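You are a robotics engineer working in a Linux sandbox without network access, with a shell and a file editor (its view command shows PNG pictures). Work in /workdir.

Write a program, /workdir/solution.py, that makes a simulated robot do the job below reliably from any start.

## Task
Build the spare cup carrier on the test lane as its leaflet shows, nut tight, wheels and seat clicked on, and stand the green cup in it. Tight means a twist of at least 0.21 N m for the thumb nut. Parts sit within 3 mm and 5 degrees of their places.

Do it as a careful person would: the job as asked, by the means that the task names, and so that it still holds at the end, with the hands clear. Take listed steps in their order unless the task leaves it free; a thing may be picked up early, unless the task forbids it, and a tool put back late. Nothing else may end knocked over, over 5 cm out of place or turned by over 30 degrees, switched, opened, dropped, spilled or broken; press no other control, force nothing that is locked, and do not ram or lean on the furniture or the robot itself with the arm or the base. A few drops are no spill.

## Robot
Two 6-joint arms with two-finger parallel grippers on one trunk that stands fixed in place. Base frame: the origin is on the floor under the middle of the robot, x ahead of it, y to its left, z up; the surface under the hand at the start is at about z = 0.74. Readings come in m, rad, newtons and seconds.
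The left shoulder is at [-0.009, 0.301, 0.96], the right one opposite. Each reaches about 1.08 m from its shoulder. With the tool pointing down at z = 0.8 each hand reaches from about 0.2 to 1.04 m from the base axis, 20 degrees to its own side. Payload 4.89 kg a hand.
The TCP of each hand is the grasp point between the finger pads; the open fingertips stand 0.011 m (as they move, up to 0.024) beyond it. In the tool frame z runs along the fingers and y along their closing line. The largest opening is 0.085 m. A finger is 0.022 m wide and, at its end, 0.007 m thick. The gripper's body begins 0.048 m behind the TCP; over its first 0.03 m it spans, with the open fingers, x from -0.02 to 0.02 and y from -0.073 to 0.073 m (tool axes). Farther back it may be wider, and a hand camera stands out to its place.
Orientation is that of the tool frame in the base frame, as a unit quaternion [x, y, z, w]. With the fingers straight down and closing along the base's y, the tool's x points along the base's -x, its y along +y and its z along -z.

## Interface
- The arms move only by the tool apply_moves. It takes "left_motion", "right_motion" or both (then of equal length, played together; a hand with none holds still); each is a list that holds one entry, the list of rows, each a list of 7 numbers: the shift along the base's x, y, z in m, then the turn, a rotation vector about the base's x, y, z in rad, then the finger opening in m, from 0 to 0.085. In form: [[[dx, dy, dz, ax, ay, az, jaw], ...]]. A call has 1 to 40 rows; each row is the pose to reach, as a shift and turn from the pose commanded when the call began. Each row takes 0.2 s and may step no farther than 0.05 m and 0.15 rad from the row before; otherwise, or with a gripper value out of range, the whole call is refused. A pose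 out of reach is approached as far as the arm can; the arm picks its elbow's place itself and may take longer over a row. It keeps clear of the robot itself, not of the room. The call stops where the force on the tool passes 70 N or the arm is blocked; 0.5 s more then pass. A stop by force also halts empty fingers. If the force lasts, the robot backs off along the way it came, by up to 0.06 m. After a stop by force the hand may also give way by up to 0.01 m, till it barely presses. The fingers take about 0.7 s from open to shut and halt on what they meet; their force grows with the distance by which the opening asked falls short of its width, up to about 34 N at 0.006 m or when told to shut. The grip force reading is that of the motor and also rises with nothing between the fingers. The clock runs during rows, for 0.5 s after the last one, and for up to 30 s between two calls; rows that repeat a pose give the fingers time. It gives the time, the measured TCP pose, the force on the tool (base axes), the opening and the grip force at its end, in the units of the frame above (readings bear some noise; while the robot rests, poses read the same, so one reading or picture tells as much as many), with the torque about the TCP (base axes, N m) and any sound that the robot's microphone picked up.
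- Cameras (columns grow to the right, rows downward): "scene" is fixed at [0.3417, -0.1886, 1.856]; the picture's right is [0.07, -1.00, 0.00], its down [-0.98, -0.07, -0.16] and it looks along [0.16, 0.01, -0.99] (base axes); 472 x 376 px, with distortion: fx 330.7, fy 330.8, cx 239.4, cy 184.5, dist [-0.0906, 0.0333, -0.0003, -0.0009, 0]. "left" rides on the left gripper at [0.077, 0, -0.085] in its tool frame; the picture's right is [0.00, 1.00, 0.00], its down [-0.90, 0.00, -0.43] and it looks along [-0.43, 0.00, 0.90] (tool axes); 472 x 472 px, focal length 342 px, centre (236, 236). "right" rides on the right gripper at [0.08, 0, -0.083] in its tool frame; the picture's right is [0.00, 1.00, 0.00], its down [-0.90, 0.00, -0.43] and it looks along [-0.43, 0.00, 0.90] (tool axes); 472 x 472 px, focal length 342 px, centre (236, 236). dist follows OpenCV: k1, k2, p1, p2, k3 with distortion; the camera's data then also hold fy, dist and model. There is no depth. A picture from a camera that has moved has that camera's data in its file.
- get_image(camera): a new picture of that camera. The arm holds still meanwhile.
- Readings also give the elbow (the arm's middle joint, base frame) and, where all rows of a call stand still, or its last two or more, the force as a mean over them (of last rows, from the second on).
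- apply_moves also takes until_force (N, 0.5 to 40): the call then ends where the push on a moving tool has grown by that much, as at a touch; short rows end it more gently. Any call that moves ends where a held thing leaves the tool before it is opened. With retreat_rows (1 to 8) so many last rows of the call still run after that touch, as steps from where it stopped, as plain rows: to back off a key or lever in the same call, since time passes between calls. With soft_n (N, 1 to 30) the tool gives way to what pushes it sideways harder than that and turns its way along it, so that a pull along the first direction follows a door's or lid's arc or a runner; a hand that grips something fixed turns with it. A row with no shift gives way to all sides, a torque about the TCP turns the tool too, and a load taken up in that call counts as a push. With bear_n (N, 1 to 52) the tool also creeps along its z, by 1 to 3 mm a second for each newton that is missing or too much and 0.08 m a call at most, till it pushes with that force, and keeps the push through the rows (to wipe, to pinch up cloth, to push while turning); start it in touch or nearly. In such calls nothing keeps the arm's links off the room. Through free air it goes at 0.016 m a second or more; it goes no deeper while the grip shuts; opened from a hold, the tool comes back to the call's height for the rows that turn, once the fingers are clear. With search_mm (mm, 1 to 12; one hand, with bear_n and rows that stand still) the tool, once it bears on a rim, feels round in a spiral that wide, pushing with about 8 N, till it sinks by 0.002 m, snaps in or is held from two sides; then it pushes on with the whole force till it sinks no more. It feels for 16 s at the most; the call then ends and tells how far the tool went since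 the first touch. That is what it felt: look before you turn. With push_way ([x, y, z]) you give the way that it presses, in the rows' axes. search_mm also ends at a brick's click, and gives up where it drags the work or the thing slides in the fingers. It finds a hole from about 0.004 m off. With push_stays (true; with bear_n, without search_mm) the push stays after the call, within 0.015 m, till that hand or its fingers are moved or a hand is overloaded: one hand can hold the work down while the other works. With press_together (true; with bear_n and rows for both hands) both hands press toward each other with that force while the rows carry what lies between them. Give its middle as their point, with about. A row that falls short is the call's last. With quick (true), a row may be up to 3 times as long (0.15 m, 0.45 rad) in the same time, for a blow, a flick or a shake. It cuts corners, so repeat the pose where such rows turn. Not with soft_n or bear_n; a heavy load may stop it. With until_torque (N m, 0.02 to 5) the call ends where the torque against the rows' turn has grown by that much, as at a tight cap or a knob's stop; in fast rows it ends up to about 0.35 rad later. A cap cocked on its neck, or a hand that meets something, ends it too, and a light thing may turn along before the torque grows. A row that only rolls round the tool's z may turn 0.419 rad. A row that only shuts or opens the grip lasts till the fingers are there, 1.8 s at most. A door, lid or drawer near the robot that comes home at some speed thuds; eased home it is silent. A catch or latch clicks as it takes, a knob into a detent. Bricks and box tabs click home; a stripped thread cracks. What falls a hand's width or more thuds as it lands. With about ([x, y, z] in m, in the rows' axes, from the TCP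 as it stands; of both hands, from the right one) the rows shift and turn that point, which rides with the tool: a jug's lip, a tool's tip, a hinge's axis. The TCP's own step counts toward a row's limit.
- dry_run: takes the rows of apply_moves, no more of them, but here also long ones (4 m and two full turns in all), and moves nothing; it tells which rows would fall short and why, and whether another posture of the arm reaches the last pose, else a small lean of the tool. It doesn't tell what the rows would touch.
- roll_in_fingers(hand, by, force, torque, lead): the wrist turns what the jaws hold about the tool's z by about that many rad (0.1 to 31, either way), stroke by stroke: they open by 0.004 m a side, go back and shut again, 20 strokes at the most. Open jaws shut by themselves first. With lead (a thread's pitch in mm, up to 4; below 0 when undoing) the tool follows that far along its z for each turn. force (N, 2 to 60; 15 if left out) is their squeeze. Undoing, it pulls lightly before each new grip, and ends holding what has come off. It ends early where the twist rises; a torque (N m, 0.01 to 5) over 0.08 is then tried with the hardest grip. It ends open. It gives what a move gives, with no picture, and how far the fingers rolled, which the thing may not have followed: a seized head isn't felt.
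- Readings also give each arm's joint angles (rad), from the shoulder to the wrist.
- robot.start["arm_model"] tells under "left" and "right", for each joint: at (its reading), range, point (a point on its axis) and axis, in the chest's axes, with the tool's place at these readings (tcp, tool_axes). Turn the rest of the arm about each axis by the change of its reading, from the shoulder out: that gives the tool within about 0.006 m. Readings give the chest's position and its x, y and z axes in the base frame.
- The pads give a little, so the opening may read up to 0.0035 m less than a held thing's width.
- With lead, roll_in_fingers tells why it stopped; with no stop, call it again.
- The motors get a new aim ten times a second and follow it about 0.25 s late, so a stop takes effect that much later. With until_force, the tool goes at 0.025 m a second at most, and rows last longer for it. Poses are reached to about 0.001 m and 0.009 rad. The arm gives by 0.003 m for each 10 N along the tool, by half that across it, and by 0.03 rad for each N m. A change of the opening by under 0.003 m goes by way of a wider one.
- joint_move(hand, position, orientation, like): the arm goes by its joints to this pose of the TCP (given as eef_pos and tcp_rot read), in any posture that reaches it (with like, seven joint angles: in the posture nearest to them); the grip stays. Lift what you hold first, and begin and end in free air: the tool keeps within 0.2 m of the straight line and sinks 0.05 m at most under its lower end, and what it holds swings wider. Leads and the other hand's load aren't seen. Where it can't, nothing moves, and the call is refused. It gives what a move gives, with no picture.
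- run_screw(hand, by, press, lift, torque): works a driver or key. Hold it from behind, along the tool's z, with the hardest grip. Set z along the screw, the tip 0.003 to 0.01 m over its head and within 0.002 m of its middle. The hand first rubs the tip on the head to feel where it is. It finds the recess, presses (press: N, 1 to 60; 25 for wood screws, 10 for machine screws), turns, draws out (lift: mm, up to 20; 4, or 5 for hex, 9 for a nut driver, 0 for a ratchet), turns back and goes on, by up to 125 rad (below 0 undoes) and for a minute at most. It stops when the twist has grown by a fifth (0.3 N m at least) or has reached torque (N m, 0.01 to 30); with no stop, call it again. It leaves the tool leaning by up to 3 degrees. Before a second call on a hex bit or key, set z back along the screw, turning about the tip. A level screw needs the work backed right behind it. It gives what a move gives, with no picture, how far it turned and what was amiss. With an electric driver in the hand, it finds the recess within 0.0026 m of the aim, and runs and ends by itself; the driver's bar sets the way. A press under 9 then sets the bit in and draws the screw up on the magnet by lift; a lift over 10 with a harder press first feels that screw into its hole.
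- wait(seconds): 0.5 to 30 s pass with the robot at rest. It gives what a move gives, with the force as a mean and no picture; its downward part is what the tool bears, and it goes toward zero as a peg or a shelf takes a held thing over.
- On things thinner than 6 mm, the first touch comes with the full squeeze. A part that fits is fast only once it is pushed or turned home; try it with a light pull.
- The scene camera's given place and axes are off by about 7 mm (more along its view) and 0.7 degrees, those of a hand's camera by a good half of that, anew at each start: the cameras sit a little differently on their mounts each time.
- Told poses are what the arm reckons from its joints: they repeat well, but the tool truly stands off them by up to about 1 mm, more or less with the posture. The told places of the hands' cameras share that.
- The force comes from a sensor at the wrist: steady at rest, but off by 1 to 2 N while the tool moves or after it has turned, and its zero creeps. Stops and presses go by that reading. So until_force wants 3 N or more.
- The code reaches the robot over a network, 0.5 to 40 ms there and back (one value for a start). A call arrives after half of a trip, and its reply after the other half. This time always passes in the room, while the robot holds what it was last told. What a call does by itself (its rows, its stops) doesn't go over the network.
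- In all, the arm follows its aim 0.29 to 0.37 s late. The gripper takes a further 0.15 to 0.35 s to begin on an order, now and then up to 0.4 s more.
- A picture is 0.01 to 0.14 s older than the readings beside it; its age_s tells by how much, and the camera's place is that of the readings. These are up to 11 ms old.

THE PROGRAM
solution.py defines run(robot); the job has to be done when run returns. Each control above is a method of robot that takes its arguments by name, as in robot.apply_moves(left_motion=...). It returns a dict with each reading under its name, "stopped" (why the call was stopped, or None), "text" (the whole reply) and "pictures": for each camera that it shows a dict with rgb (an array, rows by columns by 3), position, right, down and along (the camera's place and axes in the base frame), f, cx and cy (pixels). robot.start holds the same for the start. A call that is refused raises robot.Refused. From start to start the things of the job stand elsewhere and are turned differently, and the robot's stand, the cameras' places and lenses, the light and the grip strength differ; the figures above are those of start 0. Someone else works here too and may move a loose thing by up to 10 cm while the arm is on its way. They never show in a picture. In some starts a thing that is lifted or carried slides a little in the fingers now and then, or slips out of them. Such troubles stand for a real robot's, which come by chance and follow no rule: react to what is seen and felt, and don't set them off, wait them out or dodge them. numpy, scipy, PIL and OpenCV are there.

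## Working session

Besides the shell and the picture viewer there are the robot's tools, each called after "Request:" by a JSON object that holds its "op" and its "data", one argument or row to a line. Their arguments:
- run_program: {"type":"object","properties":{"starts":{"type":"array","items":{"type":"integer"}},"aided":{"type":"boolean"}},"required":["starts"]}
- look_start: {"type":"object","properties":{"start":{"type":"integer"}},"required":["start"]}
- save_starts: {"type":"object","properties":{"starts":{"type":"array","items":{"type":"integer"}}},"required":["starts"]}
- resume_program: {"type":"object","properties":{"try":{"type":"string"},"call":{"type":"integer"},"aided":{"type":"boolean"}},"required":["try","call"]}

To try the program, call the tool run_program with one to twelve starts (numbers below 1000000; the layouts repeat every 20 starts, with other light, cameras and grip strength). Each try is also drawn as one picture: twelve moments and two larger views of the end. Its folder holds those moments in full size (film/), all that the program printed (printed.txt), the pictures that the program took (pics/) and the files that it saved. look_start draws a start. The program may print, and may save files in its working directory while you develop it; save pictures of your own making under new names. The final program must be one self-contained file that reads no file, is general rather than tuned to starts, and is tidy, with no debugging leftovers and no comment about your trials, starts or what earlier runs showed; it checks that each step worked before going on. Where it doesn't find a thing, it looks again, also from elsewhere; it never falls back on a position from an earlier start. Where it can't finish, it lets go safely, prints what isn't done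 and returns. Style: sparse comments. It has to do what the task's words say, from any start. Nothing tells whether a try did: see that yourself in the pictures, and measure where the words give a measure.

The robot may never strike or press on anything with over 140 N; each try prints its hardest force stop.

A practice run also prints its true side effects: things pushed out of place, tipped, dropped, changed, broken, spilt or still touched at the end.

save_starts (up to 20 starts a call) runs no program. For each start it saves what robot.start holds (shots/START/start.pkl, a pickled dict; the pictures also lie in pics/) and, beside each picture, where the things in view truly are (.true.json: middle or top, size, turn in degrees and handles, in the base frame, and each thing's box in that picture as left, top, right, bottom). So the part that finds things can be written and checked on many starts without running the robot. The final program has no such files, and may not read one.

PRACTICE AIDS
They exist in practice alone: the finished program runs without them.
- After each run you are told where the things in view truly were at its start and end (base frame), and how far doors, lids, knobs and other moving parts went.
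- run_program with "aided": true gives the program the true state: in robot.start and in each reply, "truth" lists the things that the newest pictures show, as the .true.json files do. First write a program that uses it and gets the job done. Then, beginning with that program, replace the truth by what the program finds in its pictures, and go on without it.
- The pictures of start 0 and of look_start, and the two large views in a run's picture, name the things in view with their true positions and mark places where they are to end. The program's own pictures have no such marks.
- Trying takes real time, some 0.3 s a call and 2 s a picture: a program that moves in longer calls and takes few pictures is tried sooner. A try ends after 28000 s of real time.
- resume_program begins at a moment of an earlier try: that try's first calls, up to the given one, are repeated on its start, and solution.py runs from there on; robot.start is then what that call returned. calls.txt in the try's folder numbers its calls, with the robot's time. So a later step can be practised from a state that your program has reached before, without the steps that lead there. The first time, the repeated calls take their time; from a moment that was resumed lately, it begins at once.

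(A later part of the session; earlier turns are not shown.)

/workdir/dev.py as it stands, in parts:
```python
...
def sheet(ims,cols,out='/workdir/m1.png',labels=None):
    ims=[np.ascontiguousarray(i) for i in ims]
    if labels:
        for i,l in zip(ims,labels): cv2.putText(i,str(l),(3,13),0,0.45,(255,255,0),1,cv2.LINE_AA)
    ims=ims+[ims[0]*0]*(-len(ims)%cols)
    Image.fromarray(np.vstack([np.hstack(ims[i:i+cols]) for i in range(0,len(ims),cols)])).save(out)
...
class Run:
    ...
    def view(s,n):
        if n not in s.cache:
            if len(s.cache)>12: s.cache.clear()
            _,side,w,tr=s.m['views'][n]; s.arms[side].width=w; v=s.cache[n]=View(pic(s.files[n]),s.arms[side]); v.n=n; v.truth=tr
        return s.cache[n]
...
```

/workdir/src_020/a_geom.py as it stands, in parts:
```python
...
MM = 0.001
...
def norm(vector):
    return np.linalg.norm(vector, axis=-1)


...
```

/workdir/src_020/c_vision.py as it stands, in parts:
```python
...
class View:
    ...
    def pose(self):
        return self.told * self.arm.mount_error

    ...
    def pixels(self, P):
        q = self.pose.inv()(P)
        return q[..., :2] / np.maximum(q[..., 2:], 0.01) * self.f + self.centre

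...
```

```bash
cd /workdir && nproc && OMP_NUM_THREADS=1 python3 t13.py
```

```text
2
0 [ 0.582 -0.09 ] SHIFT-cup:r7/0.6 seal:r10/0.4 9s
1 [ 0.682 -0.14 ] wheel:r40/1.7 seal:r10/0.4 SHIFT-nut:r10/0.3 SHIFT-cup:r7/0.6 weight:r10/0.7 slug:r15/1.2 10s
2 [ 0.832 -0.09 ] seal:r10/0.4 SHIFT-nut:r20/0.6 slug:r0/0.7 cup:r21/1.2 6s
3 [ 0.682 -0.14 ] wheel:r30/0.9 seal:r10/0.3 slug:r30/1.7 7s
4 [ 0.582 -0.14 ] SHIFT-cup:r7/0.6 clamp:r30/2.0 wheel:r10/1.1 seal:r10/0.4 9s
5 [ 0.632 -0.09 ] seal:r10/0.4 slug:r30/1.7 6s
6 [ 0.582 -0.09 ] seal:r10/0.4 slug:r30/1.8 cup:r21/1.2 7s
7 [ 0.732 -0.09 ] seal:r10/0.3 SHIFT-nut:r30/0.9 8s
8 [ 0.732 -0.09 ] seal:r10/0.3 9s
9 [ 0.682 -0.19 ] clamp:r30/1.2 seal:r10/0.4 SHIFT-nut:l10/1.0 8s
10 [ 0.632 -0.09 ] seal:r10/0.3 8s
11 [ 0.682 -0.09 ] wheel:r40/1.2 seal:r10/0.3 weight:r30/1.0 slug:r10/0.9 7s
12 [ 0.682 -0.09 ] seal:r10/0.4 slug:r30/1.7 7s
13 [ 0.682 -0.14 ] wheel:r30/1.1 seal:r10/0.4 slug:l0/1.5 7s
14 [ 0.632 -0.09 ] seal:r10/0.3 SHIFT-nut:r20/0.7 slug:r40/2.2 6s
15 [ 0.632 -0.09 ] seal:l10/0.3 slug:r15/1.2 7s
16 [ 0.732 -0.09 ] wheel:r30/0.9 seal:r10/0.3 slug:r15/1.2 5s
17 [ 0.732 -0.09 ] seal:r10/0.4 slug:r10/1.0 6s
18 [ 0.632 -0.09 ] clamp:r30/1.2 seal:r10/0.4 slug:r0/0.7 slug:r0/0.8 7s
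19 [ 0.632 -0.14 ] wheel:r20/0.8 seal:r10/0.3 6s
```

Request:
{"op": "run_program", "data": {
  "starts": [30,31,32,33,34,35],
  "aided": true
}}

```text
start 30: the program ran to its end; ended at 886 s after 412 calls; force stops 0; side effects: none; picture: runs/025_start30/film.png
truly, at the start (base frame, m): belt clamp middle [0.505, -0.266, 0.761], turned 86.0 degrees; carrier sled middle [0.519, 0.134, 0.761], turned -84.0 degrees; drum seal middle [0.743, 0.066, 0.752], turned -102.0 degrees; carrier drum middle [0.881, 0.265, 0.759], turned 158.0 degrees; ballast weight middle [0.578, -0.269, 0.751], turned -66.0 degrees; sensor slug middle [0.696, -0.282, 0.753], turned 69.0 degrees; ballast weight middle [0.336, -0.201, 0.751], turned -1.0 degrees; sensor slug middle [0.661, -0.372, 0.753], turned 117.0 degrees; test cup middle [0.436, -0.394, 0.793], turned -147.0 degrees; guide wheel middle [0.47, -0.084, 0.747], turned -32.0 degrees; guide wheel middle [0.442, -0.134, 0.747], turned -46.0 degrees; guide wheel middle [0.766, -0.301, 0.747], turned 168.0 degrees; guide wheel middle [0.558, -0.427, 0.747], turned 46.0 degrees; thumb nut middle [0.516, -0.14, 0.747], turned 102.0 degrees; cup seat middle [0.822, -0.423, 0.754], turned 148.0 degrees; seal rest middle [0.743, 0.066, 0.745], turned -102.0 degrees
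truly, at the end (base frame, m): carrier sled middle [0.632, -0.09, 0.785], turned -89.0 degrees; carrier drum middle [0.632, -0.091, 0.795], turned 91.0 degrees; ballast weight middle [0.633, -0.124, 0.791], turned -51.0 degrees; test cup middle [0.632, -0.091, 0.872], turned -117.0 degrees; guide wheel middle [0.581, -0.031, 0.779], turned -31.0 degrees; guide wheel middle [0.583, -0.151, 0.779], turned -53.0 degrees; guide wheel middle [0.681, -0.03, 0.779], turned -169.0 degrees; guide wheel middle [0.683, -0.15, 0.779], turned 69.0 degrees; thumb nut middle [0.632, -0.09, 0.801], turned 68.0 degrees; cup seat middle [0.632, -0.091, 0.823], turned 180.0 degrees; orange valve cap middle [0.562, 0.42, 0.756], turned 90.0 degrees; yellow valve cap middle [0.562, 0.48, 0.756], turned 90.0 degrees; red valve cap middle [0.562, 0.54, 0.756], turned 90.0 degrees
the nut is not where it was seen
the carrier is built and the cup stands in it
calls 412 sim 886 cpu 87 MB 579

start 31: the program ran to its end; ended at 945 s after 549 calls; force stops 0; side effects: none; picture: runs/025_start31/film.png
truly, at the start (base frame, m): belt clamp middle [0.616, -0.346, 0.761], turned 109.0 degrees; carrier sled middle [0.58, 0.171, 0.761], turned 121.0 degrees; drum seal middle [0.805, 0.063, 0.752], turned -90.0 degrees; carrier drum middle [0.815, 0.214, 0.759], turned 78.0 degrees; ballast weight middle [0.688, -0.503, 0.751], turned -171.0 degrees; sensor slug middle [0.762, -0.427, 0.753], turned -87.0 degrees; ballast weight middle [0.567, -0.447, 0.751], turned -141.0 degrees; sensor slug middle [0.568, -0.217, 0.753], turned -57.0 degrees; test cup middle [0.95, -0.413, 0.793], turned -32.0 degrees; guide wheel middle [0.51, -0.081, 0.747], turned 30.0 degrees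; guide wheel middle [0.829, -0.101, 0.747], turned 48.0 degrees; guide wheel middle [0.499, -0.207, 0.747], turned 99.0 degrees; thumb nut middle [0.739, -0.335, 0.747], turned -144.0 degrees; cup seat middle [0.822, -0.195, 0.754], turned 90.0 degrees; seal rest middle [0.805, 0.063, 0.745], turned -90.0 degrees; orange valve cap middle [0.612, 0.42, 0.756], turned 90.0 degrees
truly, at the end (base frame, m): belt clamp middle [0.682, -0.089, 0.775], turned 89.0 degrees; carrier sled middle [0.683, -0.089, 0.785], turned 89.0 degrees; drum seal middle [0.805, 0.063, 0.752], turned -90.0 degrees; carrier drum middle [0.815, 0.214, 0.759], turned 78.0 degrees; ballast weight middle [0.688, -0.503, 0.751], turned -171.0 degrees; sensor slug middle [0.762, -0.427, 0.753], turned -87.0 degrees; ballast weight middle [0.567, -0.447, 0.751], turned -141.0 degrees; sensor slug middle [0.568, -0.217, 0.753], turned -57.0 degrees; test cup middle [0.95, -0.413, 0.793], turned -32.0 degrees; guide wheel middle [0.634, -0.028, 0.779], turned 29.0 degrees; guide wheel middle [0.734, -0.549, 0.747], turned -3.0 degrees; guide wheel middle [0.796, -0.125, 0.747], turned -83.0 degrees; guide wheel middle [0.734, -0.03, 0.779], turned 113.0 degrees; thumb nut middle [0.739, -0.335, 0.747], turned -144.0 degrees; cup seat middle [0.822, -0.196, 0.754], turned 90.0 degrees; orange valve cap middle [0.612, 0.42, 0.756], turned 90.0 degrees
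the right arm did not get through (stopped in row 7 (right hand): the held thing left the tool; the commanded pose is now the measured one)
the wheel does not go into its place
the wheel does not go into its place
the wheel does not go into its place
the wheel does not go into its place
the right arm finds no free way
the wheel does not go into its place
the wheel does not go into its place
the wheel does not go into its place
the wheel does not go into its place
the wheel does not go into its place
stopped: the wheel could not be put in its place
not done: wheel, wheel, seal, drum, nut, weight, weight, slug, slug, seat, cup
calls 549 sim 946 cpu 94 MB 579

start 32: the program ran to its end; ended at 308 s after 97 calls; force stops 0; side effects: none; picture: runs/025_start32/film.png
truly, at the start (base frame, m): belt clamp middle [0.631, -0.395, 0.761], turned 98.0 degrees; carrier sled middle [0.65, 0.196, 0.761], turned 81.0 degrees; drum seal middle [0.807, 0.025, 0.752], turned -86.0 degrees; carrier drum middle [0.813, 0.305, 0.759], turned 108.0 degrees; ballast weight middle [0.6, -0.302, 0.751], turned 77.0 degrees; sensor slug middle [0.637, -0.516, 0.753], turned 39.0 degrees; ballast weight middle [0.548, -0.189, 0.751], turned 94.0 degrees; sensor slug middle [0.687, -0.406, 0.753], turned -153.0 degrees; test cup middle [0.869, -0.477, 0.793], turned 132.0 degrees; guide wheel middle [0.523, -0.068, 0.747], turned -68.0 degrees; guide wheel middle [0.69, -0.325, 0.747], turned 24.0 degrees; guide wheel middle [0.493, -0.266, 0.747], turned 126.0 degrees; guide wheel middle [0.436, -0.372, 0.747], turned -102.0 degrees; thumb nut middle [0.391, -0.431, 0.747], turned 12.0 degrees; cup seat middle [0.805, -0.23, 0.754], turned 107.0 degrees;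 seal rest middle [0.807, 0.025, 0.745], turned -86.0 degrees
truly, at the end (base frame, m): belt clamp middle [0.67, -0.242, 0.769], turned 94.0 degrees; carrier sled middle [0.65, 0.196, 0.761], turned 81.0 degrees; drum seal middle [0.807, 0.025, 0.752], turned -86.0 degrees; carrier drum middle [0.813, 0.305, 0.759], turned 108.0 degrees; ballast weight middle [0.6, -0.302, 0.751], turned 77.0 degrees; sensor slug middle [0.637, -0.516, 0.753], turned 39.0 degrees; ballast weight middle [0.548, -0.189, 0.751], turned 94.0 degrees; sensor slug middle [0.687, -0.406, 0.753], turned -153.0 degrees; test cup middle [0.869, -0.477, 0.793], turned 132.0 degrees; guide wheel middle [0.523, -0.068, 0.747], turned -68.0 degrees; guide wheel middle [0.69, -0.325, 0.747], turned 24.0 degrees; guide wheel middle [0.493, -0.266, 0.747], turned 126.0 degrees; guide wheel middle [0.436, -0.372, 0.747], turned -102.0 degrees; thumb nut middle [0.391, -0.431, 0.747], turned 12.0 degrees; cup seat middle [0.805, -0.23, 0.754], turned 107.0 degrees; orange valve cap middle [0.612, 0.42, 0.756], turned 90.0 degrees
the right arm did not get through (stopped in row 10 (right hand): the held thing left the tool; the commanded pose is now the measured one)
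the clamp is not where it was seen
the clamp is not where it was seen
the clamp is not where it was seen
stopped: there is no way to grip the clamp
not done: clamp, sled, wheel, wheel, wheel, wheel, seal, drum, nut, weight, weight, slug, slug, seat, cup
calls 97 sim 308 cpu 175 MB 579

start 33: the program ran to its end; ended at 507 s after 284 calls; force stops 0; side effects: none; picture: runs/025_start33/film.png
truly, at the start (base frame, m): belt clamp middle [0.528, -0.304, 0.761], turned 178.0 degrees; carrier sled middle [0.468, 0.005, 0.761], turned -86.0 degrees; drum seal middle [0.822, -0.104, 0.752], turned -98.0 degrees; carrier drum middle [0.719, 0.15, 0.759], turned -22.0 degrees; ballast weight middle [0.506, -0.127, 0.751], turned 54.0 degrees; sensor slug middle [0.604, -0.149, 0.753], turned -111.0 degrees; ballast weight middle [0.448, -0.54, 0.751], turned 45.0 degrees; sensor slug middle [0.568, -0.208, 0.753], turned -38.0 degrees; test cup middle [0.931, -0.493, 0.793], turned -2.0 degrees; guide wheel middle [0.635, -0.48, 0.747], turned -104.0 degrees; guide wheel middle [0.599, -0.589, 0.747], turned -85.0 degrees; guide wheel middle [0.562, -0.25, 0.747], turned -150.0 degrees; guide wheel middle [0.494, -0.235, 0.747], turned 59.0 degrees; thumb nut middle [0.568, -0.081, 0.747], turned 144.0 degrees; cup seat middle [0.709, -0.358, 0.754], turned 127.0 degrees; seal rest middle [0.822, -0.104, 0.745], turned -98.0 degrees
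truly, at the end (base frame, m): belt clamp middle [0.682, -0.139, 0.776], turned -90.0 degrees; carrier sled middle [0.683, -0.139, 0.785], turned -89.0 degrees; drum seal middle [0.68, -0.14, 0.776], turned -109.0 degrees; carrier drum middle [0.683, -0.139, 0.797], turned -90.0 degrees; ballast weight middle [0.506, -0.127, 0.751], turned 54.0 degrees; sensor slug middle [0.604, -0.149, 0.753], turned -111.0 degrees; ballast weight middle [0.448, -0.54, 0.751], turned 45.0 degrees; sensor slug middle [0.568, -0.208, 0.753], turned -38.0 degrees; test cup middle [0.931, -0.493, 0.793], turned -2.0 degrees; guide wheel middle [0.732, -0.079, 0.779], turned -65.0 degrees; guide wheel middle [0.734, -0.199, 0.779], turned -47.0 degrees; guide wheel middle [0.632, -0.08, 0.779], turned -136.0 degrees; guide wheel middle [0.634, -0.2, 0.779], turned 59.0 degrees; thumb nut middle [0.5, -0.101, 0.754], turned -20.0 degrees; cup seat middle [0.709, -0.358, 0.754], turned 127.0 degrees; orange valve cap middle [0.612, 0.37, 0.756], turned 90.0 degrees
the right arm did not get through (stopped in row 3 (right hand): the held thing left the tool; the commanded pose is now the measured one)
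the left arm did not get through (stopped in row 7 (left hand): the held thing left the tool; the commanded pose is now the measured one)
the nut is not where it was seen
the nut is not where it was seen
stopped: there is no way to grip the nut
not done: nut, weight, weight, slug, slug, seat, cup
calls 284 sim 507 cpu 107 MB 577

start 34: the program ran to its end; ended at 848 s after 397 calls; force stops 0; side effects: none; picture: runs/025_start34/film.png
truly, at the start (base frame, m): belt clamp middle [0.518, -0.271, 0.761], turned -10.0 degrees; carrier sled middle [0.537, 0.15, 0.761], turned 65.0 degrees; drum seal middle [0.769, 0.027, 0.752], turned -100.0 degrees; carrier drum middle [0.739, 0.198, 0.759], turned -155.0 degrees; ballast weight middle [0.904, -0.353, 0.751], turned 86.0 degrees; sensor slug middle [0.43, -0.076, 0.753], turned -63.0 degrees; ballast weight middle [0.513, -0.328, 0.751], turned 124.0 degrees; sensor slug middle [0.64, -0.545, 0.753], turned -79.0 degrees; test cup middle [0.678, -0.371, 0.793], turned 81.0 degrees; guide wheel middle [0.76, -0.352, 0.747], turned -165.0 degrees; guide wheel middle [0.545, -0.09, 0.747], turned -128.0 degrees; guide wheel middle [0.649, -0.289, 0.747], turned -3.0 degrees; guide wheel middle [0.598, -0.378, 0.747], turned -62.0 degrees; thumb nut middle [0.56, -0.471, 0.747], turned -105.0 degrees; cup seat middle [0.768, -0.195, 0.754], turned 87.0 degrees; seal rest middle [0.769, 0.027, 0.745], turned -100.0 degrees
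truly, at the end (base frame, m): belt clamp middle [0.632, -0.09, 0.775], turned 90.0 degrees; carrier sled middle [0.631, -0.091, 0.785], turned 90.0 degrees; carrier drum middle [0.631, -0.091, 0.795], turned 90.0 degrees; test cup middle [0.632, -0.091, 0.872], turned 103.0 degrees; guide wheel middle [0.581, -0.151, 0.779], turned -143.0 degrees; guide wheel middle [0.681, -0.151, 0.779], turned -135.0 degrees; guide wheel middle [0.682, -0.031, 0.779], turned 19.0 degrees; guide wheel middle [0.582, -0.031, 0.779], turned 42.0 degrees; cup seat middle [0.631, -0.091, 0.823], turned 94.0 degrees; orange valve cap middle [0.562, 0.42, 0.756], turned 90.0 degrees; yellow valve cap middle [0.562, 0.48, 0.756], turned 90.0 degrees; red valve cap middle [0.562, 0.54, 0.756], turned 90.0 degrees
the carrier is built and the cup stands in it
calls 397 sim 848 cpu 72 MB 548

start 35: the program ran to its end; ended at 1026 s after 447 calls; force stops 0; side effects: none; picture: runs/025_start35/film.png
truly, at the start (base frame, m): belt clamp middle [0.643, -0.355, 0.761], turned 121.0 degrees; carrier sled middle [0.491, 0.086, 0.761], turned -103.0 degrees; drum seal middle [0.769, 0.001, 0.752], turned -89.0 degrees; carrier drum middle [0.671, 0.232, 0.759], turned 110.0 degrees; ballast weight middle [0.41, -0.492, 0.751], turned 97.0 degrees; sensor slug middle [0.504, -0.076, 0.753], turned 19.0 degrees; ballast weight middle [0.665, -0.273, 0.751], turned -146.0 degrees; sensor slug middle [0.74, -0.476, 0.753], turned -12.0 degrees; test cup middle [0.521, -0.17, 0.793], turned -64.0 degrees; guide wheel middle [0.503, -0.259, 0.747], turned -65.0 degrees; guide wheel middle [0.508, -0.403, 0.747], turned 80.0 degrees; guide wheel middle [0.566,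 -0.287, 0.747], turned 112.0 degrees; guide wheel middle [0.711, -0.423, 0.747], turned 97.0 degrees; thumb nut middle [0.768, -0.11, 0.747], turned -130.0 degrees; cup seat middle [0.772, -0.229, 0.754], turned 92.0 degrees; seal rest middle [0.769, 0.001, 0.745], turned -89.0 degrees
truly, at the end (base frame, m): belt clamp middle [0.632, -0.09, 0.775], turned 89.0 degrees; carrier sled middle [0.633, -0.091, 0.785], turned -90.0 degrees; drum seal middle [0.632, -0.091, 0.774], turned 35.0 degrees; carrier drum middle [0.632, -0.091, 0.795], turned 90.0 degrees; ballast weight middle [0.552, -0.27, 0.751], turned 120.0 degrees; sensor slug middle [0.504, -0.076, 0.753], turned 19.0 degrees; ballast weight middle [0.92, -0.58, 0.753], turned 103.0 degrees; sensor slug middle [0.74, -0.476, 0.753], turned -12.0 degrees; test cup middle [0.521, -0.17, 0.793], turned -64.0 degrees; guide wheel middle [0.583, -0.03, 0.779], turned 3.0 degrees; guide wheel middle [0.682, -0.151, 0.779], turned 109.0 degrees; guide wheel middle [0.582, -0.15, 0.779], turned 126.0 degrees; guide wheel middle [0.683, -0.031, 0.779], turned 127.0 degrees; thumb nut middle [0.633, -0.091, 0.801], turned -141.0 degrees; cup seat middle [0.774, -0.228, 0.754], turned 92.0 degrees; orange valve cap middle [0.562, 0.42, 0.756], turned 90.0 degrees
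the right arm did not get through (stopped in row 9 (right hand): the held thing left the tool; the commanded pose is now the measured one)
the wheel is not where it was seen
the wheel is not where it was seen
the right arm did not get through (stopped in row 13 (right hand): the held thing left the tool; the commanded pose is now the measured one)
the weight is not where it was seen
stopped: the weight could not be put in its place
not done: weight, weight, slug, slug, seat, cup
calls 447 sim 1026 cpu 155 MB 579
```

```bash
cd /workdir; python3 sum.py 025_start30 025_start31 025_start32 025_start33 025_start34 | cut -c1-185 | sed 's/; the commanded pose is now the measured one//' | grep -v "did not get through"
```

```text
== 025_start30 15 steps 3 searches
  wheel [140 p53 240s] TRUTH nut [478. -189. 747.] tilt 0 off [-38.9 -48.3 0.] in tool [485. -125. 813.]
  wheel [142 p54 242s] TRUTH nut [454. -219. 747.] tilt 0 off [-62.9 -78.3 0.] in tool [442. -134. 788.]
  seal [188 p65 312s] lower gap 3.2 touch true [0. -0.8 -0.5] tilt 1
  nut [223 p77 362s] measure nut [0.02] rise -0.0 d [-2.02 1.66 0.] rot [-0. -0. 0.] lane [-49.04 117.4 -0.07] 
  nut [223 p77 362s] PRINT the nut is not where it was seen
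  nut [227 p78 371s] TRUTH nut unknown [454. -219. 747.] tilt 0 off in tool [555. -144. 942.]
  nut [229 p79 374s] FOUND nut [454. -219. 747.] tilt 0 cpu 15
  nut [237 p83 398s] measure nut [0.51 0.26] rise -0.4 d [0.13 -0.27 0.] rot [-0. 0. -0.] lane [-129.6 177.99 -0.12] 
  nut [251 p85 580s] TRUTH nut [632. -89. 801.] tilt 0 off [-0.6 0.6 -3.5] in tool [669. -66. 873.]
  nut [253 p86 581s] measure nut [0.87 0.23] rise -1.1 d [-1.04 0.3 0.] rot [-0. -0. 0.] lane [0.52 0.69 57.5] 
  cup [401 p130 868s] hold cup 0.60 d [-0.36 2.5 -0.32] rot [-0.42 0.23 -0.03] w 5.3/5.3 true [-0.3 -1.1 0.5] tilt 0
== 025_start31 5 steps 16 searches
  clamp [69 p31 148s] PRESS 12 4 d [0.9 1.1 0.21] gap 2.7 6s true [-1.1 -1.9 2.1] tilt 0 F [0.3 0.7 0.]
  wheel [129 p49 227s] !! apply_moves stopped in row 7 (right hand): the held thing left the tool
  wheel [132 p50 230s] TRUTH wheel [796. -125. 747.] tilt 180 off [164.5 -94.6 -31.4] in tool [771. -29. 931.]
  wheel [134 p51 234s] FOUND wheel [795. -125. 747.] tilt 0 cpu 10
  wheel [172 p61 297s] PRESS 20 d [-0.41 0.31 0.03] gap -1.8 4s true [-0.7 0.9 -2.6] tilt 180 F [1.2 0.3 0.9]
  wheel [174 p61 301s] PRESS 32 d [0.1 0.3 0.02] gap -1.8 4s true [-0.9 0.6 -2.6] tilt 180 F [-0.3 0. 4.7]
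  wheel [183 p62 328s] PRESS 12 6 d [0.74 -0.36 10.08] gap -1.2 19s true [-1. 0.9 -2.] tilt 180 F [0.6 -1.5 1.3]
  wheel [185 p62 331s] PRESS 20 d [-0.14 0.34 0.08] gap -1.3 3s true [-1. 0.7 -2.1] tilt 180 F [0.9 0.2 1.3]
  wheel [187 p62 335s] PRESS 32 d [-0.1 0.2 -0.02] gap -1.3 3s true [-1.6 0.9 -2.2] tilt 180 F [1.2 0.4 2.7]
  wheel [190 p62 338s] PRINT the wheel does not go into its place
  wheel [193 p63 341s] hold wheel 0.26 d [-0. -2.31 0.] rot [0.11 0.01 0.02] w 21.6/22.1 true [0. 3.7 -2.5] tilt 180
  wheel [205 p66 362s] measure wheel [0.68] rise -0.1 d [3.66 0.13 0.] rot [0. -0. 0.] lane [-35. -117.14 -0.03] 
  wheel [217 p68 379s] PRESS 20 d [0. 0. 0.] gap -0.2 3s true [-0.1 -2.3 -0.8] tilt 180 F [0.1 0.1 0.3]
  wheel [219 p68 382s] PRESS 32 d [-0.11 -0.03 0.08] gap -0.3 3s true [0.1 -2.3 -0.9] tilt 180 F [-0.9 -0.4 3.4]
  wheel [228 p69 394s] PRESS 20 d [-0.06 -0.22 0.09] gap -0.2 3s true [-0. -2.1 -0.8] tilt 180 F [0.2 0.3 0.9]
  wheel [230 p69 398s] PRESS 32 d [-0.07 -0.12 -0.01] gap -0.2 4s true [-0. -1.9 -0.8] tilt 180 F [0.2 -0.3 2.9]
  wheel [231 p69 399s] PRINT the wheel does not go into its place
  wheel [234 p70 402s] TRUTH wheel held [797. -124. 770.] tilt 180 off [1.9 0.4 3.5] in tool [0.7 -2. -3.4]
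  wheel [236 p70 407s] lower gap -3.3 touch true [0.2 -1.8 -3.3] tilt 180
  wheel [259 p75 448s] PRESS 20 d [-0.55 0.07 0.62] gap -1.0 4s true [-0.6 0.9 -1.7] tilt 180 F [0.4 1. 1.4]
  wheel [261 p75 452s] PRESS 32 d [-0.2 0.26 0.07] gap -1.1 3s true [-0.4 0.7 -1.8] tilt 180 F [0.8 0.4 2.5]
  wheel [271 p76 468s] PRESS 20 d [-0.41 0.3 0.03] gap -1.2 3s true [-0.7 0.7 -2.] tilt 180 F [1. 0. 1.1]
  wheel [273 p76 471s] PRESS 32 d [-0.15 0.07 0.38] gap -1.6 4s true [-0.6 0.7 -2.3] tilt 180 F [0.2 0. 3.4]
  wheel [274 p76 472s] PRINT the wheel does not go into its place
  wheel [303 p82 522s] PRESS 20 d [0.35 -0.38 0.04] gap -1.4 3s true [-0.7 -1.9 -1.9] tilt 180 F [0.9 0.1 1.2]
  wheel [305 p82 526s] PRESS 32 d [0.66 -0.34 0.18] gap -1.7 3s true [-0.5 -2.2 -2.2] tilt 180 F [1. -0.2 3.6]
  wheel [315 p83 541s] PRESS 20 d [0.18 -0.12 0.07] gap -1.9 3s true [-0.9 -2.9 -2.5] tilt 180 F [0.2 0.2 1.1]
  wheel [317 p83 545s] PRESS 32 d [0.27 -0.18 0.15] gap -2.1 3s true [-1.1 -2.9 -2.6] tilt 180 F [-0.9 -0.1 3.6]
  wheel [318 p83 546s] PRINT the wheel does not go into its place
  wheel [321 p84 549s] TRUTH wheel held [797. -123. 772.] tilt 178 off [1.9 2.1 5.3] in tool [-2.1 -2.6 -5.]
  wheel [321 p84 549s] hold wheel 0.29 d [1.23 -0.61 7.04] rot [0.05 0.03 -0.01] w 21.2/21.6 true [-3.3 -2. -12.1] tilt 178
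  wheel [323 p84 553s] lower gap -7.7 free true [-3.5 -1.7 -12.2] tilt 178
  wheel [333 p87 570s] PRINT the right arm finds no free way
  wheel [353 p92 603s] PRESS 20 d [-0.65 -0.55 0.93] gap -1.2 4s true [0.2 -2. -1.8] tilt 180 F [0.4 -0.3 1.9]
  wheel [355 p92 606s] PRESS 32 d [0.73 -0.09 1.13] gap -2.0 4s true [0.2 -2.4 -2.7] tilt 180 F [1.1 -1.7 1.]
  wheel [365 p93 622s] PRESS 20 d [0.45 -0.14 0.69] gap -1.8 4s true [0.2 -1.8 -2.5] tilt 178 F [0.7 -1.8 1.5]
  wheel [367 p93 626s] PRESS 32 d [0.38 -0.14 0.88] gap -2.4 3s true [0.4 -2.2 -3.2] tilt 180 F [0.6 -1.7 1.4]
  wheel [370 p93 629s] PRINT the wheel does not go into its place
  wheel [373 p94 632s] TRUTH wheel held [797. -123. 778.] tilt 179 off [1. 2.3 2.6] in tool [0.3 -2.4 -2.7]
  wheel [398 p99 678s] PRESS 20 d [-0.09 0.51 0.57] gap -0.5 3s true [-0.7 -0.2 -0.9] tilt 180 F [0.3 0.3 1.6]
  wheel [400 p99 682s] PRESS 32 d [-0.21 -0.15 4.44] gap -4.5 4s true [-1.1 0.4 -5.1] tilt 180 F [4.3 -0.1 -2.2]
  wheel [401 p99 683s] short 3 d [-2.3 0.7 1.38] rot [-0.09 0.51 -0.03] [630. -148. 824.]
  wheel [402 p99 684s] short 3 d [-2.2 0.7 1.38] rot [-0.09 0.51 -0.03] [630. -148. 824.]
  wheel [405 p100 687s] TRUTH wheel held [632. -148. 806.] tilt 179 off [-1. 0.7 5.3] in tool [-0.7 0.1 -5.4]
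  wheel [405 p100 687s] hold wheel 0.15 d [-0. -1.58 -0.01] rot [0.04 -0. -0.01] w 21.2/21.2 true [-0.7 1.7 -5.4] tilt 179
  wheel [408 p100 696s] PRESS 12 6 d [3.07 -1.25 12.28] gap -5.0 5s true [-1. 1.8 -4.5] tilt 180 F [0.1 -0.2 1.5]
  wheel [410 p100 699s] PRESS 20 d [0.08 -0.05 -0.03] gap -4.9 4s true [-1. 1.9 -4.5] tilt 180 F [1. 0. 1.]
  wheel [412 p100 703s] PRESS 32 d [0.13 0.04 -0.05] gap -4.9 4s true [-1. 1.9 -4.4] tilt 180 F [-0.6 -0.6 3.2]
  wheel [413 p100 704s] PRINT the wheel does not go into its place
  wheel [416 p101 707s] TRUTH wheel held [796. -122. 781.] tilt 179 off [0. 2.5 4.7] in tool [-0.2 2.1 -4.9]
  wheel [416 p101 707s] hold wheel 0.19 d [-0. -2.62 -0.01] rot [-0.15 -0.01 0.05] w 21.2/21.2 true [-0.2 4.7 -4.9] tilt 179
  wheel [428 p104 732s] measure wheel [0.78] rise -0.1 d [1.83 5.28 0.] rot [-0. 0. -0.] lane [-29.85 -115.31 -0.03] 
  wheel [441 p106 756s] PRESS 20 d [0.7 0.03 1.56] gap -2.5 3s true [-3.4 0.5 -1.6] tilt 179 F [-0.7 0.3 2.1]
  wheel [443 p106 760s] PRESS 32 d [0.59 0.03 -0.01] gap -2.8 4s true [-3.2 0.3 -0.8] tilt 179 F [0.4 0.2 2.7]
  wheel [446 p107 762s] hold wheel 0.22 d [-0. 2.57 -0.01] rot [0.05 0. -0.03] w 21.2/21.2 true [-2.4 -2.3 -1.1] tilt 178
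  wheel [449 p107 768s] PRESS 12 6 d [6.02 -0.13 9.81] gap -2.8 2s true [-2.7 -2.4 -1.2] tilt 179 F [0.4 -0.7 0.2]
  wheel [451 p107 772s] PRESS 20 d [0.31 -0.04 -0.07] gap -2.9 4s true [-2.9 -2.4 -1.1] tilt 180 F [0. 0. 1.]
  wheel [453 p107 775s] PRESS 32 d [-0.3 0.35 0.18] gap -2.9 3s true [-3.3 -1.6 -0.9] tilt 180 F [-0.7 -0.1 2.6]
  wheel [454 p107 776s] PRINT the wheel does not go into its place
  wheel [457 p108 782s] TRUTH wheel held [793. -125. 775.] tilt 179 off [-2.9 0.1 2.5] in tool [-1.5 -2.9 -2.1]
  wheel [457 p108 782s] hold wheel 0.18 d [0. -2.24 0.] rot [0.06 0.01 -0.03] w 21.2/21.2 true [-1.5 -0.6 -2.1] tilt 179
  wheel [481 p113 824s] PRESS 20 d [-1.98 0.07 2.32] gap -3.1 4s true [1.3 0.6 -3.6] tilt 180 F [-0.2 -0.4 0.9]
  wheel [483 p113 828s] PRESS 32 d [-0.05 0.08 -0.03] gap -3.1 3s true [0.6 0.5 -2.7] tilt 180 F [0. -0.7 3.9]
  wheel [491 p114 840s] PRESS 20 d [-0.17 0.02 0.02] gap -3.2 3s true [1.6 0.5 -2.3] tilt 180 F [-0.5 -0.3 1.4]
  wheel [493 p114 843s] PRESS 32 d [-0.24 0.03 -0.14] gap -3.2 3s true [0.7 0.6 -2.8] tilt 180 F [-1.1 -0.8 3.2]
  wheel [495 p114 846s] PRINT the wheel does not go into its place
  wheel [500 p115 855s] lower gap -2.9 touch true [1.5 -2.2 -2.5] tilt 179
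  wheel [518 p120 885s] hold wheel 0.20 d [-0.03 0.01 -0.02] rot [-0.01 0.03 -0.01] w 22.1/22.1 true [-1.7 1.1 -1.2] tilt 180
  wheel [523 p120 895s] PRESS 20 d [-1.78 -0.12 2.09] gap -4.0 3s true [0.8 1.7 -3.8] tilt 180 F [-0.7 -0.2 1.5]
  wheel [525 p120 898s] PRESS 32 d [-0.41 -0.06 -0.13] gap -4.1 3s true [1.2 1.7 -3.6] tilt 180 F [-0.4 -0.3 3.1]
  wheel [528 p121 901s] TRUTH wheel held [635. -150. 805.] tilt 179 off [1.6 -0.1 4.3] in tool [1. 0.9 -4.4]
  wheel [528 p121 901s] hold wheel 0.17 d [-0.02 -0.11 -0.01] rot [-0. 0.02 0.] w 22.1/22.1 true [1.1 1. -4.4] tilt 179
  wheel [531 p121 916s] PRESS 12 6 d [-2.65 0.16 11.76] gap -4.0 12s true [0.8 1.2 -3.7] tilt 180 F [-0.5 -1.3 0.8]
  wheel [533 p121 920s] PRESS 20 d [-0.24 -0.04 -0.14] gap -4.0 4s true [0.3 1.8 -4.] tilt 180 F [-0.9 -0.7 1.5]
  wheel [535 p121 923s] PRESS 32 d [-0.41 -0.06 -0.13] gap -4.1 3s true [0.7 1.8 -3.9] tilt 180 F [-0.8 -1.5 3.7]
  wheel [538 p121 926s] PRINT the wheel does not go into its place
  wheel [541 p122 930s] TRUTH wheel held [796. -125. 772.] tilt 179 off [0.5 -0. 4.6] in tool [2.2 0.6 -4.]
  wheel [543 p122 935s] lower gap -3.9 free true [2.1 0.8 -3.3] tilt 179
  wheel [547 p122 940s] PRINT stopped: the wheel could not be put in its place
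  wheel [549 p122 946s] PRINT not done: wheel, wheel, seal, drum, nut, weight, weight, slug, slug, seat, cup
== 025_start32 1 steps 0 searches
  clamp [65 p30 139s] !! apply_moves stopped in row 10 (right hand): the held thing left the tool
  clamp [66 p30 140s] short 2 d [-0.5 -2.1 -0.66] rot [0.08 0.08 -0.] [666. -194. 836.]
  clamp [67 p30 141s] short 3 d [-0.5 -2.1 -0.76] rot [0.08 0.08 -0.] [666. -194. 836.]
  clamp [70 p31 144s] TRUTH clamp unknown [670. -242. 769.] tilt 11 off in tool [659. -152. 933.]
  clamp [72 p32 148s] FOUND clamp [652. -15. 773.] tilt 94 cpu 33
  clamp [72 p32 148s] SHIFT clamp [543. -390. 740.]
  clamp [74 p33 180s] TRUTH clamp [670. -242. 769.] tilt 11 off [8.7 -227.2 -3.5] in tool [607. -15. 860.]
  clamp [76 p34 182s] measure clamp [0.64 0.08] rise -0.7 d [0.1 -0.47 -0.71] rot [0.53 -1.26 0.05] lane [71.69 44.71 30.14] 0.2
  clamp [76 p34 182s] PRINT the clamp is not where it was seen
  clamp [81 p36 190s] FOUND clamp [713. -175. 771.] tilt 106 cpu 32
  clamp [81 p36 190s] SHIFT clamp [543. -390. 740.]
  clamp [83 p37 225s] measure clamp [0.2] rise -0.4 d [1.49 0.12 -0.37] rot [1.37 3.25 0.41] lane [-84.31 -43.03 33.77] 0.0
  clamp [83 p37 225s] PRINT the clamp is not where it was seen
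  clamp [88 p39 231s] FOUND clamp [654. -25. 772.] tilt 105 cpu 34
  clamp [88 p39 231s] SHIFT clamp [543. -390. 740.]
  clamp [90 p40 266s] measure clamp [0.22] rise -0.4 d [2.82 -3.53 -0.44] rot [-1.94 1.82 0.35] lane [61.37 37.83 34.19] 0.1
  clamp [90 p40 266s] PRINT the clamp is not where it was seen
  clamp [95 p42 272s] FOUND clamp [635. -155. 768.] tilt 88 cpu 32
  clamp [95 p42 272s] PRINT stopped: there is no way to grip the clamp
  clamp [97 p42 308s] PRINT not done: clamp, sled, wheel, wheel, wheel, wheel, seal, drum, nut, weight, weight, slug, slug, seat, cup
== 025_start33 9 steps 1 searches
  sled [92 p38 181s] lower gap 2.5 touch true [-0. 0. 2.5] tilt 0
  seal [188 p65 310s] lower gap 2.8 touch true [-1.9 -1.9 -0.3] tilt 1
  seal [192 p66 314s] TRUTH seal [680. -140. 776.] tilt 2 off [-2.8 -0.8 2.7] in tool [654. -181. 856.]
  drum [208 p71 337s] !! apply_moves stopped in row 3 (right hand): the held thing left the tool
  drum [209 p71 338s] short 4 d [-0.3 0.4 2.73] rot [0.03 -0.16 -0.] [719. 150. 852.]
  drum [210 p71 340s] short 3 d [-0.4 0.4 2.43] rot [0.03 -0.16 -0.] [719. 150. 852.]
  drum [215 p72 349s] TRUTH drum unknown [722. 152. 759.] tilt 0 off in tool [761. 150. 930.]
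  drum [217 p73 353s] FOUND drum [722. 151. 751.] tilt 0 cpu 2
  drum [233 p78 380s] lower gap 2.8 touch true [0.1 0.5 -0.1] tilt 1
  nut [252 p84 398s] !! apply_moves stopped in row 7 (left hand): the held thing left the tool
  nut [253 p84 399s] short 2 d [0. 2. -2.74] rot [0.17 0.19 0.11] [604. -102. 886.]
  nut [254 p84 400s] short 3 d [0.1 1.9 -2.64] rot [0.17 0.19 0.11] [604. -102. 886.]
  nut [260 p85 411s] TRUTH nut unknown [500. -101. 754.] tilt 90 off in tool [653. -105. 936.]
  nut [262 p86 415s] FOUND nut [800. -113. 753.] tilt 90 cpu 17
  nut [262 p86 415s] SHIFT nut [813. -200. 740.]
  nut [265 p87 440s] TRUTH nut [500. -101. 754.] tilt 90 off [-299.7 12.3 0.5] in tool [788. -162. 860.]
  nut [267 p88 443s] measure nut [0.3 0.] rise 0.0 d [-0.05 0.01 0.] rot [-0. 0. 0.13] lane [18.55 -115.19 13.52] 
  nut [267 p88 443s] PRINT the nut is not where it was seen
  nut [274 p90 457s] FOUND nut [811. -139. 753.] tilt 90 cpu 15
  nut [274 p90 457s] SHIFT nut [813. -200. 740.]
  nut [276 p91 476s] measure nut [0.26] rise -0.0 d [-2.11 -0.65 0.] rot [0. -0. -1.02] lane [6.9 -127.61 13.51] 
  nut [276 p91 476s] PRINT the nut is not where it was seen
  nut [281 p93 484s] FOUND nut [806. -138. 753.] tilt 90 cpu 16
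  nut [281 p93 484s] PRINT stopped: there is no way to grip the nut
  nut [284 p93 507s] PRINT not done: nut, weight, weight, slug, slug, seat, cup
== 025_start34 15 steps 0 searches
  wheel [142 p54 254s] measure wheel [0.81 0.21] rise 0.0 d [0.14 0.12 0.] rot [0. 0. 0.] lane [-199.07 -16.73 0.17] 
  seal [188 p65 333s] lower gap 2.8 touch true [-0.1 2.1 -0.9] tilt 1
  nut [221 p74 385s] SHIFT nut [581. -390. 740.]
  seat [369 p117 805s] hold seat 0.63 d [0.39 -1.66 -0.01] rot [-0.09 0.07 0.] w 15.6/15.6 true [-1.2 -0.3 -0.4] tilt 1
```

```bash
cd /workdir && python3 sum.py 025_start35 | cut -c1-185 | sed 's/; the commanded pose is now the measured one//' | grep -v "did not get through"; grep -A40 "STEP clamp" runs/025_start32/log.txt | cut -c1-200
```

```text
== 025_start35 10 steps 2 searches
  clamp [67 p31 144s] hold clamp 0.67 d [-1.83 -0.74 -0.01] rot [0.22 -0.39 0.73] w 25.8/25.8 true [0.1 0.9 0.3] tilt 0
  sled [88 p37 175s] !! apply_moves stopped in row 9 (right hand): the held thing left the tool
  sled [91 p38 178s] TRUTH sled unknown [490. 81. 761.] tilt 0 off in tool [569. 42. 939.]
  sled [93 p39 182s] FOUND sled [491. 80. 748.] tilt 0 cpu 19
  wheel [183 p65 351s] TRUTH wheel [481. -234. 747.] tilt 1 off [-22.5 25.7 0.] in tool [505. -262. 821.]
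  wheel [183 p65 351s] measure wheel [0.72 0.02] rise -0.0 d [-0.12 -0.02 0.] rot [0. -0. 0.] lane [-169.89 128.34 0.07] 
  wheel [183 p65 351s] PRINT the wheel is not where it was seen
  wheel [186 p66 354s] TRUTH wheel [468. -219. 747.] tilt 0 off [-115.6 -66.9 -31.4] in tool [524. -296. 939.]
  wheel [188 p67 358s] FOUND wheel [470. -220. 747.] tilt 0 cpu 10
  wheel [196 p71 380s] measure wheel [0.74 0.] rise -0.0 d [-0.04 -0.03 0.] rot [0. -0. 0.] lane [-130.77 163.39 0.04] 
  wheel [196 p71 380s] PRINT the wheel is not where it was seen
  wheel [203 p73 394s] FOUND wheel [469. -220. 747.] tilt 0 cpu 11
  seal [238 p83 468s] TRUTH seal held [635. -90. 805.] tilt 7 off [1.4 2.1 -4.2] in tool [-3.2 -0.2 3.7]
  seal [238 p83 468s] hold seal 0.56 d [-5.57 -2.37 11.91] rot [-0.34 -3.24 -0.07] w 11.8/12.9 true [2.3 2.2 -8.2] tilt 7
  seal [240 p83 473s] lower gap -6.7 free true [1.5 2.2 -10.3] tilt 3
  weight [316 p105 770s] !! apply_moves stopped in row 13 (right hand): the held thing left the tool
  weight [316 p105 770s] !! heard: thud
  weight [321 p106 774s] TRUTH weight [920. -580. 753.] tilt 90 off [509.5 -87.6 2.] in tool [644. -39. 940.]
  weight [323 p107 778s] FOUND weight [808. -167. 752.] tilt 90 cpu 21
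  weight [323 p107 778s] SHIFT weight [643. -301. 740.]
  weight [328 p109 811s] measure weight [0.27 0.01] rise -0.1 d [0.99 -0.58 0.] rot [0. -0. 0.14] lane [-65.14 -183.88 12.26] 
  weight [328 p109 811s] PRINT the weight is not where it was seen
  weight [333 p111 819s] FOUND weight [650. -149. 792.] tilt 91 cpu 18
  weight [333 p111 819s] SHIFT weight [433. -421. 740.]
  weight [347 p114 858s] SHIFT weight [463. -361. 740.]
  weight [357 p117 873s] TRUTH weight held [920. -580. 753.] tilt 90 off [456.5 -218.8 -18.1] in tool [-480.6 -158.8 20.2]
  weight [361 p117 880s] SHIFT weight [493. -301. 740.]
  weight [375 p120 901s] SHIFT weight [553. -271. 740.]
  weight [389 p123 929s] SHIFT weight [613. -301. 740.]
  weight [403 p126 950s] SHIFT weight [553. -271. 740.]
  weight [417 p129 975s] SHIFT weight [613. -301. 740.]
  weight [431 p132 997s] SHIFT weight [553. -271. 740.]
  weight [445 p135 1021s] PRINT stopped: the weight could not be put in its place
  weight [447 p135 1026s] PRINT not done: weight, weight, slug, slug, seat, cup
[52 p26 98s] STEP clamp
[56 p28 126s]   measure lane [0.61 0.69] rise -0.3 d [-0.26  0.01  0.  ] rot [ 0.14  0.03 -0.02] lane [0. 0. 0.] 0.0
[56 p28 126s] pick clamp right lean 0 cost 0.08 [ 633. -396.  740.]
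[58 p29 129s]   measure clamp [0.62] rise 0.1 d [-1.11 -0.32  0.  ] rot [ 0.01 -0.    0.11] lane [-306.5    49.26    0.73] 8.0
[60 p30 131s]   measure clamp [0.63 0.59] rise -0.6 d [-0.01  0.01  0.  ] rot [-0.   -0.02  0.03] lane [-306.5    49.26    0.73] 8.0
[65 p30 139s]    !! apply_moves stopped in row 10 (right hand): the held thing left the tool; the commanded pose is now the measured one
[65 p30 139s] PRINT the right arm did not get through (stopped in row 10 (right hand): the held thing left the tool; the commanded pose is now the measured one)
[66 p30 140s]    short 2 d [-0.5  -2.1  -0.66] rot [ 0.08  0.08 -0.  ] [ 666. -194.  836.]
[67 p30 141s]    short 3 d [-0.5  -2.1  -0.76] rot [ 0.08  0.08 -0.  ] [ 666. -194.  836.]
[68 p30 142s] FIND clamp
[70 p31 144s]    TRUTH clamp unknown [ 670. -242.  769.] tilt 11 off  in tool [ 659. -152.  933.]
[72 p32 148s]     candidate clamp 0.33 [ 671. -246.  752.] tilt 0  room
[72 p32 148s]     candidate clamp 0.28 [811. -24. 752.] tilt 2 askew room
[72 p32 148s]     candidate clamp 0.29 [ 671. -247.  751.] tilt 2 askew room
[72 p32 148s]     candidate clamp 0.35 [791. -24. 751.] tilt 1 askew room
[72 p32 148s]     candidate clamp 0.36 [ 669. -240.  761.] tilt 1 askew room
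[72 p32 148s]     candidate clamp 0.37 [636.  -9. 760.] tilt 3 askew 
[72 p32 148s]     candidate clamp 0.35 [ 636. -160.  763.] tilt 1 askew room
[72 p32 148s]     candidate clamp 0.35 [636. -34. 770.] tilt 4 askew room
[72 p32 148s]     candidate clamp 0.42 [636.  -7. 772.] tilt 1 askew room
[72 p32 148s]     candidate clamp 0.33 [653. -11. 774.] tilt 9 askew 
[72 p32 148s]     candidate clamp 0.48 [637. -14. 782.] tilt 1 askew room
[72 p32 148s]     candidate clamp 0.49 [637. -27. 784.] tilt 2 askew room
[72 p32 148s]     candidate clamp 0.38 [655. -40. 788.] tilt 7 askew 
[72 p32 148s]     candidate clamp 0.53 [654. -15. 784.] tilt 7 askew 
[72 p32 148s]     candidate clamp 0.35 [ 627. -158.  793.] tilt 1 askew 
[72 p32 148s]     candidate clamp 0.40 [669. -12. 751.] tilt 90 askew 
[72 p32 148s]     candidate clamp 0.40 [670.  -2. 754.] tilt 90 askew 
[72 p32 148s]     candidate clamp 0.36 [669. -31. 753.] tilt 90 askew 
[72 p32 148s]     candidate clamp 0.66 [651.  -8. 764.] tilt 93 askew 
[72 p32 148s]     candidate clamp 0.56 [651. -18. 762.] tilt 93 askew 
[72 p32 148s]     candidate clamp 0.57 [638. -12. 765.] tilt 87 askew room
[72 p32 148s]     candidate clamp 0.46 [670.  -8. 762.] tilt 90 askew 
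[72 p32 148s]     candidate clamp 0.64 [639. -12. 774.] tilt 86 askew room
[72 p32 148s]     candidate clamp 0.72 [652. -15. 773.] tilt 94 askew room
[72 p32 148s]     candidate clamp 0.59 [648. -12. 774.] tilt 86 askew room
[72 p32 148s]     candidate clamp 0.50 [641. -11. 772.] tilt 96 askew room
[72 p32 148s]     candidate clamp 0.71 [653. -13. 782.] tilt 94 askew 
[72 p32 148s]     candidate clamp 0.62 [639. -14. 783.] tilt 86 askew 
[72 p32 148s]     candidate clamp 0.58 [642. -15. 782.] tilt 96 askew 
[72 p32 148s]     candidate clamp 0.43 [712. -39. 785.] tilt 99 askew 
```

```bash
cd /workdir && cat > crop.py <<'EOF'
from dev import *
# crop.py run:view:x,y,z[:halfwidth_mm] ...
ims=[];lab=[];runs={}
for a in sys.argv[1:]:
    r,n,p,*h=a.split(':'); R=runs.setdefault(r,Run('runs/'+r)); v=R.view(int(n)); P=np.array(list(map(float,p.split(','))))*MM
    hs=(float(h[0]) if h else 22)*MM*v.f/norm(P-v.pose.p); m=v.pixels(P); N=250; k=N/2/hs
    im=cv2.warpAffine((255*(v.rgb/255.)**0.7).astype('uint8'),np.array([[k,0,N/2-k*m[0]],[0,k,N/2-k*m[1]]]),(N,N),flags=cv2.INTER_CUBIC)
    ims.append(im); lab.append(r[-2:]+' '+n)
sheet(ims,min(len(ims),5),labels=lab)
EOF
grep -E "measure wheel" runs/025_start31/log.txt | head -12 | cut -c1-130; grep -E "measure (weight|slug|nut)" runs/025_start34/log.txt | cut -c1-140
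```

```text
[103 p43 195s]   measure wheel [0.66] rise 0.1 d [-0.35 -0.22  0.  ] rot [-0. -0.  0.] lane [  8.35 172.02   0.07] 
[105 p44 197s]   measure wheel [0.65 0.62] rise -0.3 d [-0.14 -0.07  0.  ] rot [-0.01 -0.    0.  ] lane [  8.28 172.16   0.07] 
[122 p48 217s]   measure wheel [0.58] rise 0.1 d [ 0.11 -0.38  0.  ] rot [ 0. -0.  0.] lane [ -11.56 -147.16   -0.06] 
[124 p49 219s]   measure wheel [0.58 0.56] rise 0.1 d [-0.13 -0.03  0.  ] rot [ 0. -0.  0.] lane [ -11.58 -147.03   -0.06] 
[140 p54 252s]   measure wheel [0.74] rise -0.1 d [-0.23  0.55  0.  ] rot [ 0.  0. -0.] lane [-117.58  183.07    0.15] 
[142 p55 254s]   measure wheel [0.73 0.57] rise 0.1 d [0.08 0.14 0.  ] rot [-0.  0.  0.] lane [-117.44  182.99    0.15] 
[159 p59 278s]   measure wheel [0.74] rise -0.1 d [1.21 0.01 0.  ] rot [-0. -0. -0.] lane [ -35.12 -114.69   -0.03] 
[161 p60 280s]   measure wheel [0.77 0.62] rise -0.3 d [-0.53  0.4   0.  ] rot [-0.  0. -0.] lane [ -34.72 -114.15   -0.03] 
[205 p66 362s]   measure wheel [0.68] rise -0.1 d [3.66 0.13 0.  ] rot [ 0. -0.  0.] lane [ -35.   -117.14   -0.03] 
[207 p67 363s]   measure wheel [0.69 0.66] rise -0.1 d [-0.04  0.07  0.  ] rot [ 0.  0. -0.] lane [ -34.93 -117.1    -0.03] 
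[246 p73 424s]   measure wheel [0.78] rise -0.2 d [1.35 1.37 0.  ] rot [0. 0. 0.] lane [ -33.76 -114.83   -0.03] 
[248 p74 426s]   measure wheel [0.78 0.61] rise -0.1 d [ 0.16 -0.12  0.  ] rot [-0.  0. -0.] lane [ -33.88 -114.99   -0.03] 
[224 p75 393s]   measure nut [0.84] rise 0.1 d [0.36 0.13 0.  ] rot [0. 0. 0.] lane [-381.77   73.35    0.38] 
[226 p76 395s]   measure nut [0.84 0.68] rise 0.1 d [-0.03 -0.15  0.  ] rot [0.01 0.   0.  ] lane [-381.91   73.38    0.38] 
[243 p80 426s]   measure nut [0.92] rise -0.1 d [-1.82 -1.78  0.  ] rot [-0. -0.  0.] lane [-301.65   52.61    0.3 ] 
[245 p81 428s]   measure nut [0.92 0.52] rise -0.8 d [-0.05  0.23  0.  ] rot [ 0. -0.  0.] lane [-301.42   52.66    0.3 ] 
[268 p87 628s]   measure weight [0.85] rise -0.3 d [0.36 0.73 0.  ] rot [-0.   -0.01  0.  ] lane [-237.79  119.75    0.27] 
[270 p88 631s]   measure weight [0.86 0.77] rise -0.1 d [-0.14 -0.12  0.  ] rot [ 0.01 -0.01  0.  ] lane [-237.91  119.88    0.27] 
[284 p91 654s]   measure weight [0.84 0.62] rise -0.0 d [ 0.37 -0.52  0.  ] rot [ 0.01 -0.01  0.  ] lane [32.9   0.51 40.27] 
[292 p94 675s]   measure weight [0.69] rise -0.1 d [0.47 0.33 0.  ] rot [0.   0.01 0.  ] lane [-264.04 -271.64    0.1 ] 
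[294 p95 679s]   measure weight [0.74 0.69] rise -0.1 d [-0.25 -0.25  0.  ] rot [ 0.01  0.01 -0.  ] lane [-264.29 -271.39    0.1 ] 
[309 p98 711s]   measure weight [0.7 0.6] rise -0.1 d [-0.25 -0.44  0.  ] rot [-0.  0. -0.] lane [-33.74   0.86  40.33] 
[315 p101 720s]   measure slug [0.64] rise -0.0 d [-0.13  1.64  0.  ] rot [-0. -0.  0.] lane [ 14.61 201.78   0.09] 
[317 p102 721s]   measure slug [0.63 0.39] rise -0.3 d [-0.12  0.02  0.  ] rot [0. 0. 0.] lane [ 14.62 201.9    0.09] 
[331 p105 743s]   measure slug [0.79 0.32] rise 0.3 d [-0.59 -0.11  0.  ] rot [ 0.  0. -0.] lane [ 0.26 39.14 40.32] 
[338 p108 755s]   measure slug [0.67] rise -0.1 d [0.46 0.79 0.  ] rot [-0. -0.  0.] lane [-455.16   -6.85    0.4 ] 
[340 p109 758s]   measure slug [0.67 0.62] rise -0.0 d [-0.31  0.19  0.  ] rot [ 0. -0.  0.] lane [-454.97   -6.54    0.4 ] 
[354 p112 782s]   measure slug [0.67 0.55] rise -0.0 d [-0.48 -1.29  0.  ] rot [ 0. -0. -0.] lane [ -1.28 -37.29  40.28] 
```

```bash
cd /workdir && python3 crop.py 025_start31:48:829,-101,750 025_start31:49:829,-101,750 025_start31:59:796,-125,750 025_start31:60:796,-125,750 025_start31:74:796,-124,750 025_start34:75:560,-471,750 025_start34:76:560,-471,750 020_start21:90:712,-407,750 020_start21:91:712,-407,750 025_start33:85:500,-101,754 025_start34:87:513,-328,752 025_start34:88:513,-328,752 025_start34:95:904,-353,752 025_start34:108:640,-545,755 025_start34:109:640,-545,755
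```

```text
(no output)
```

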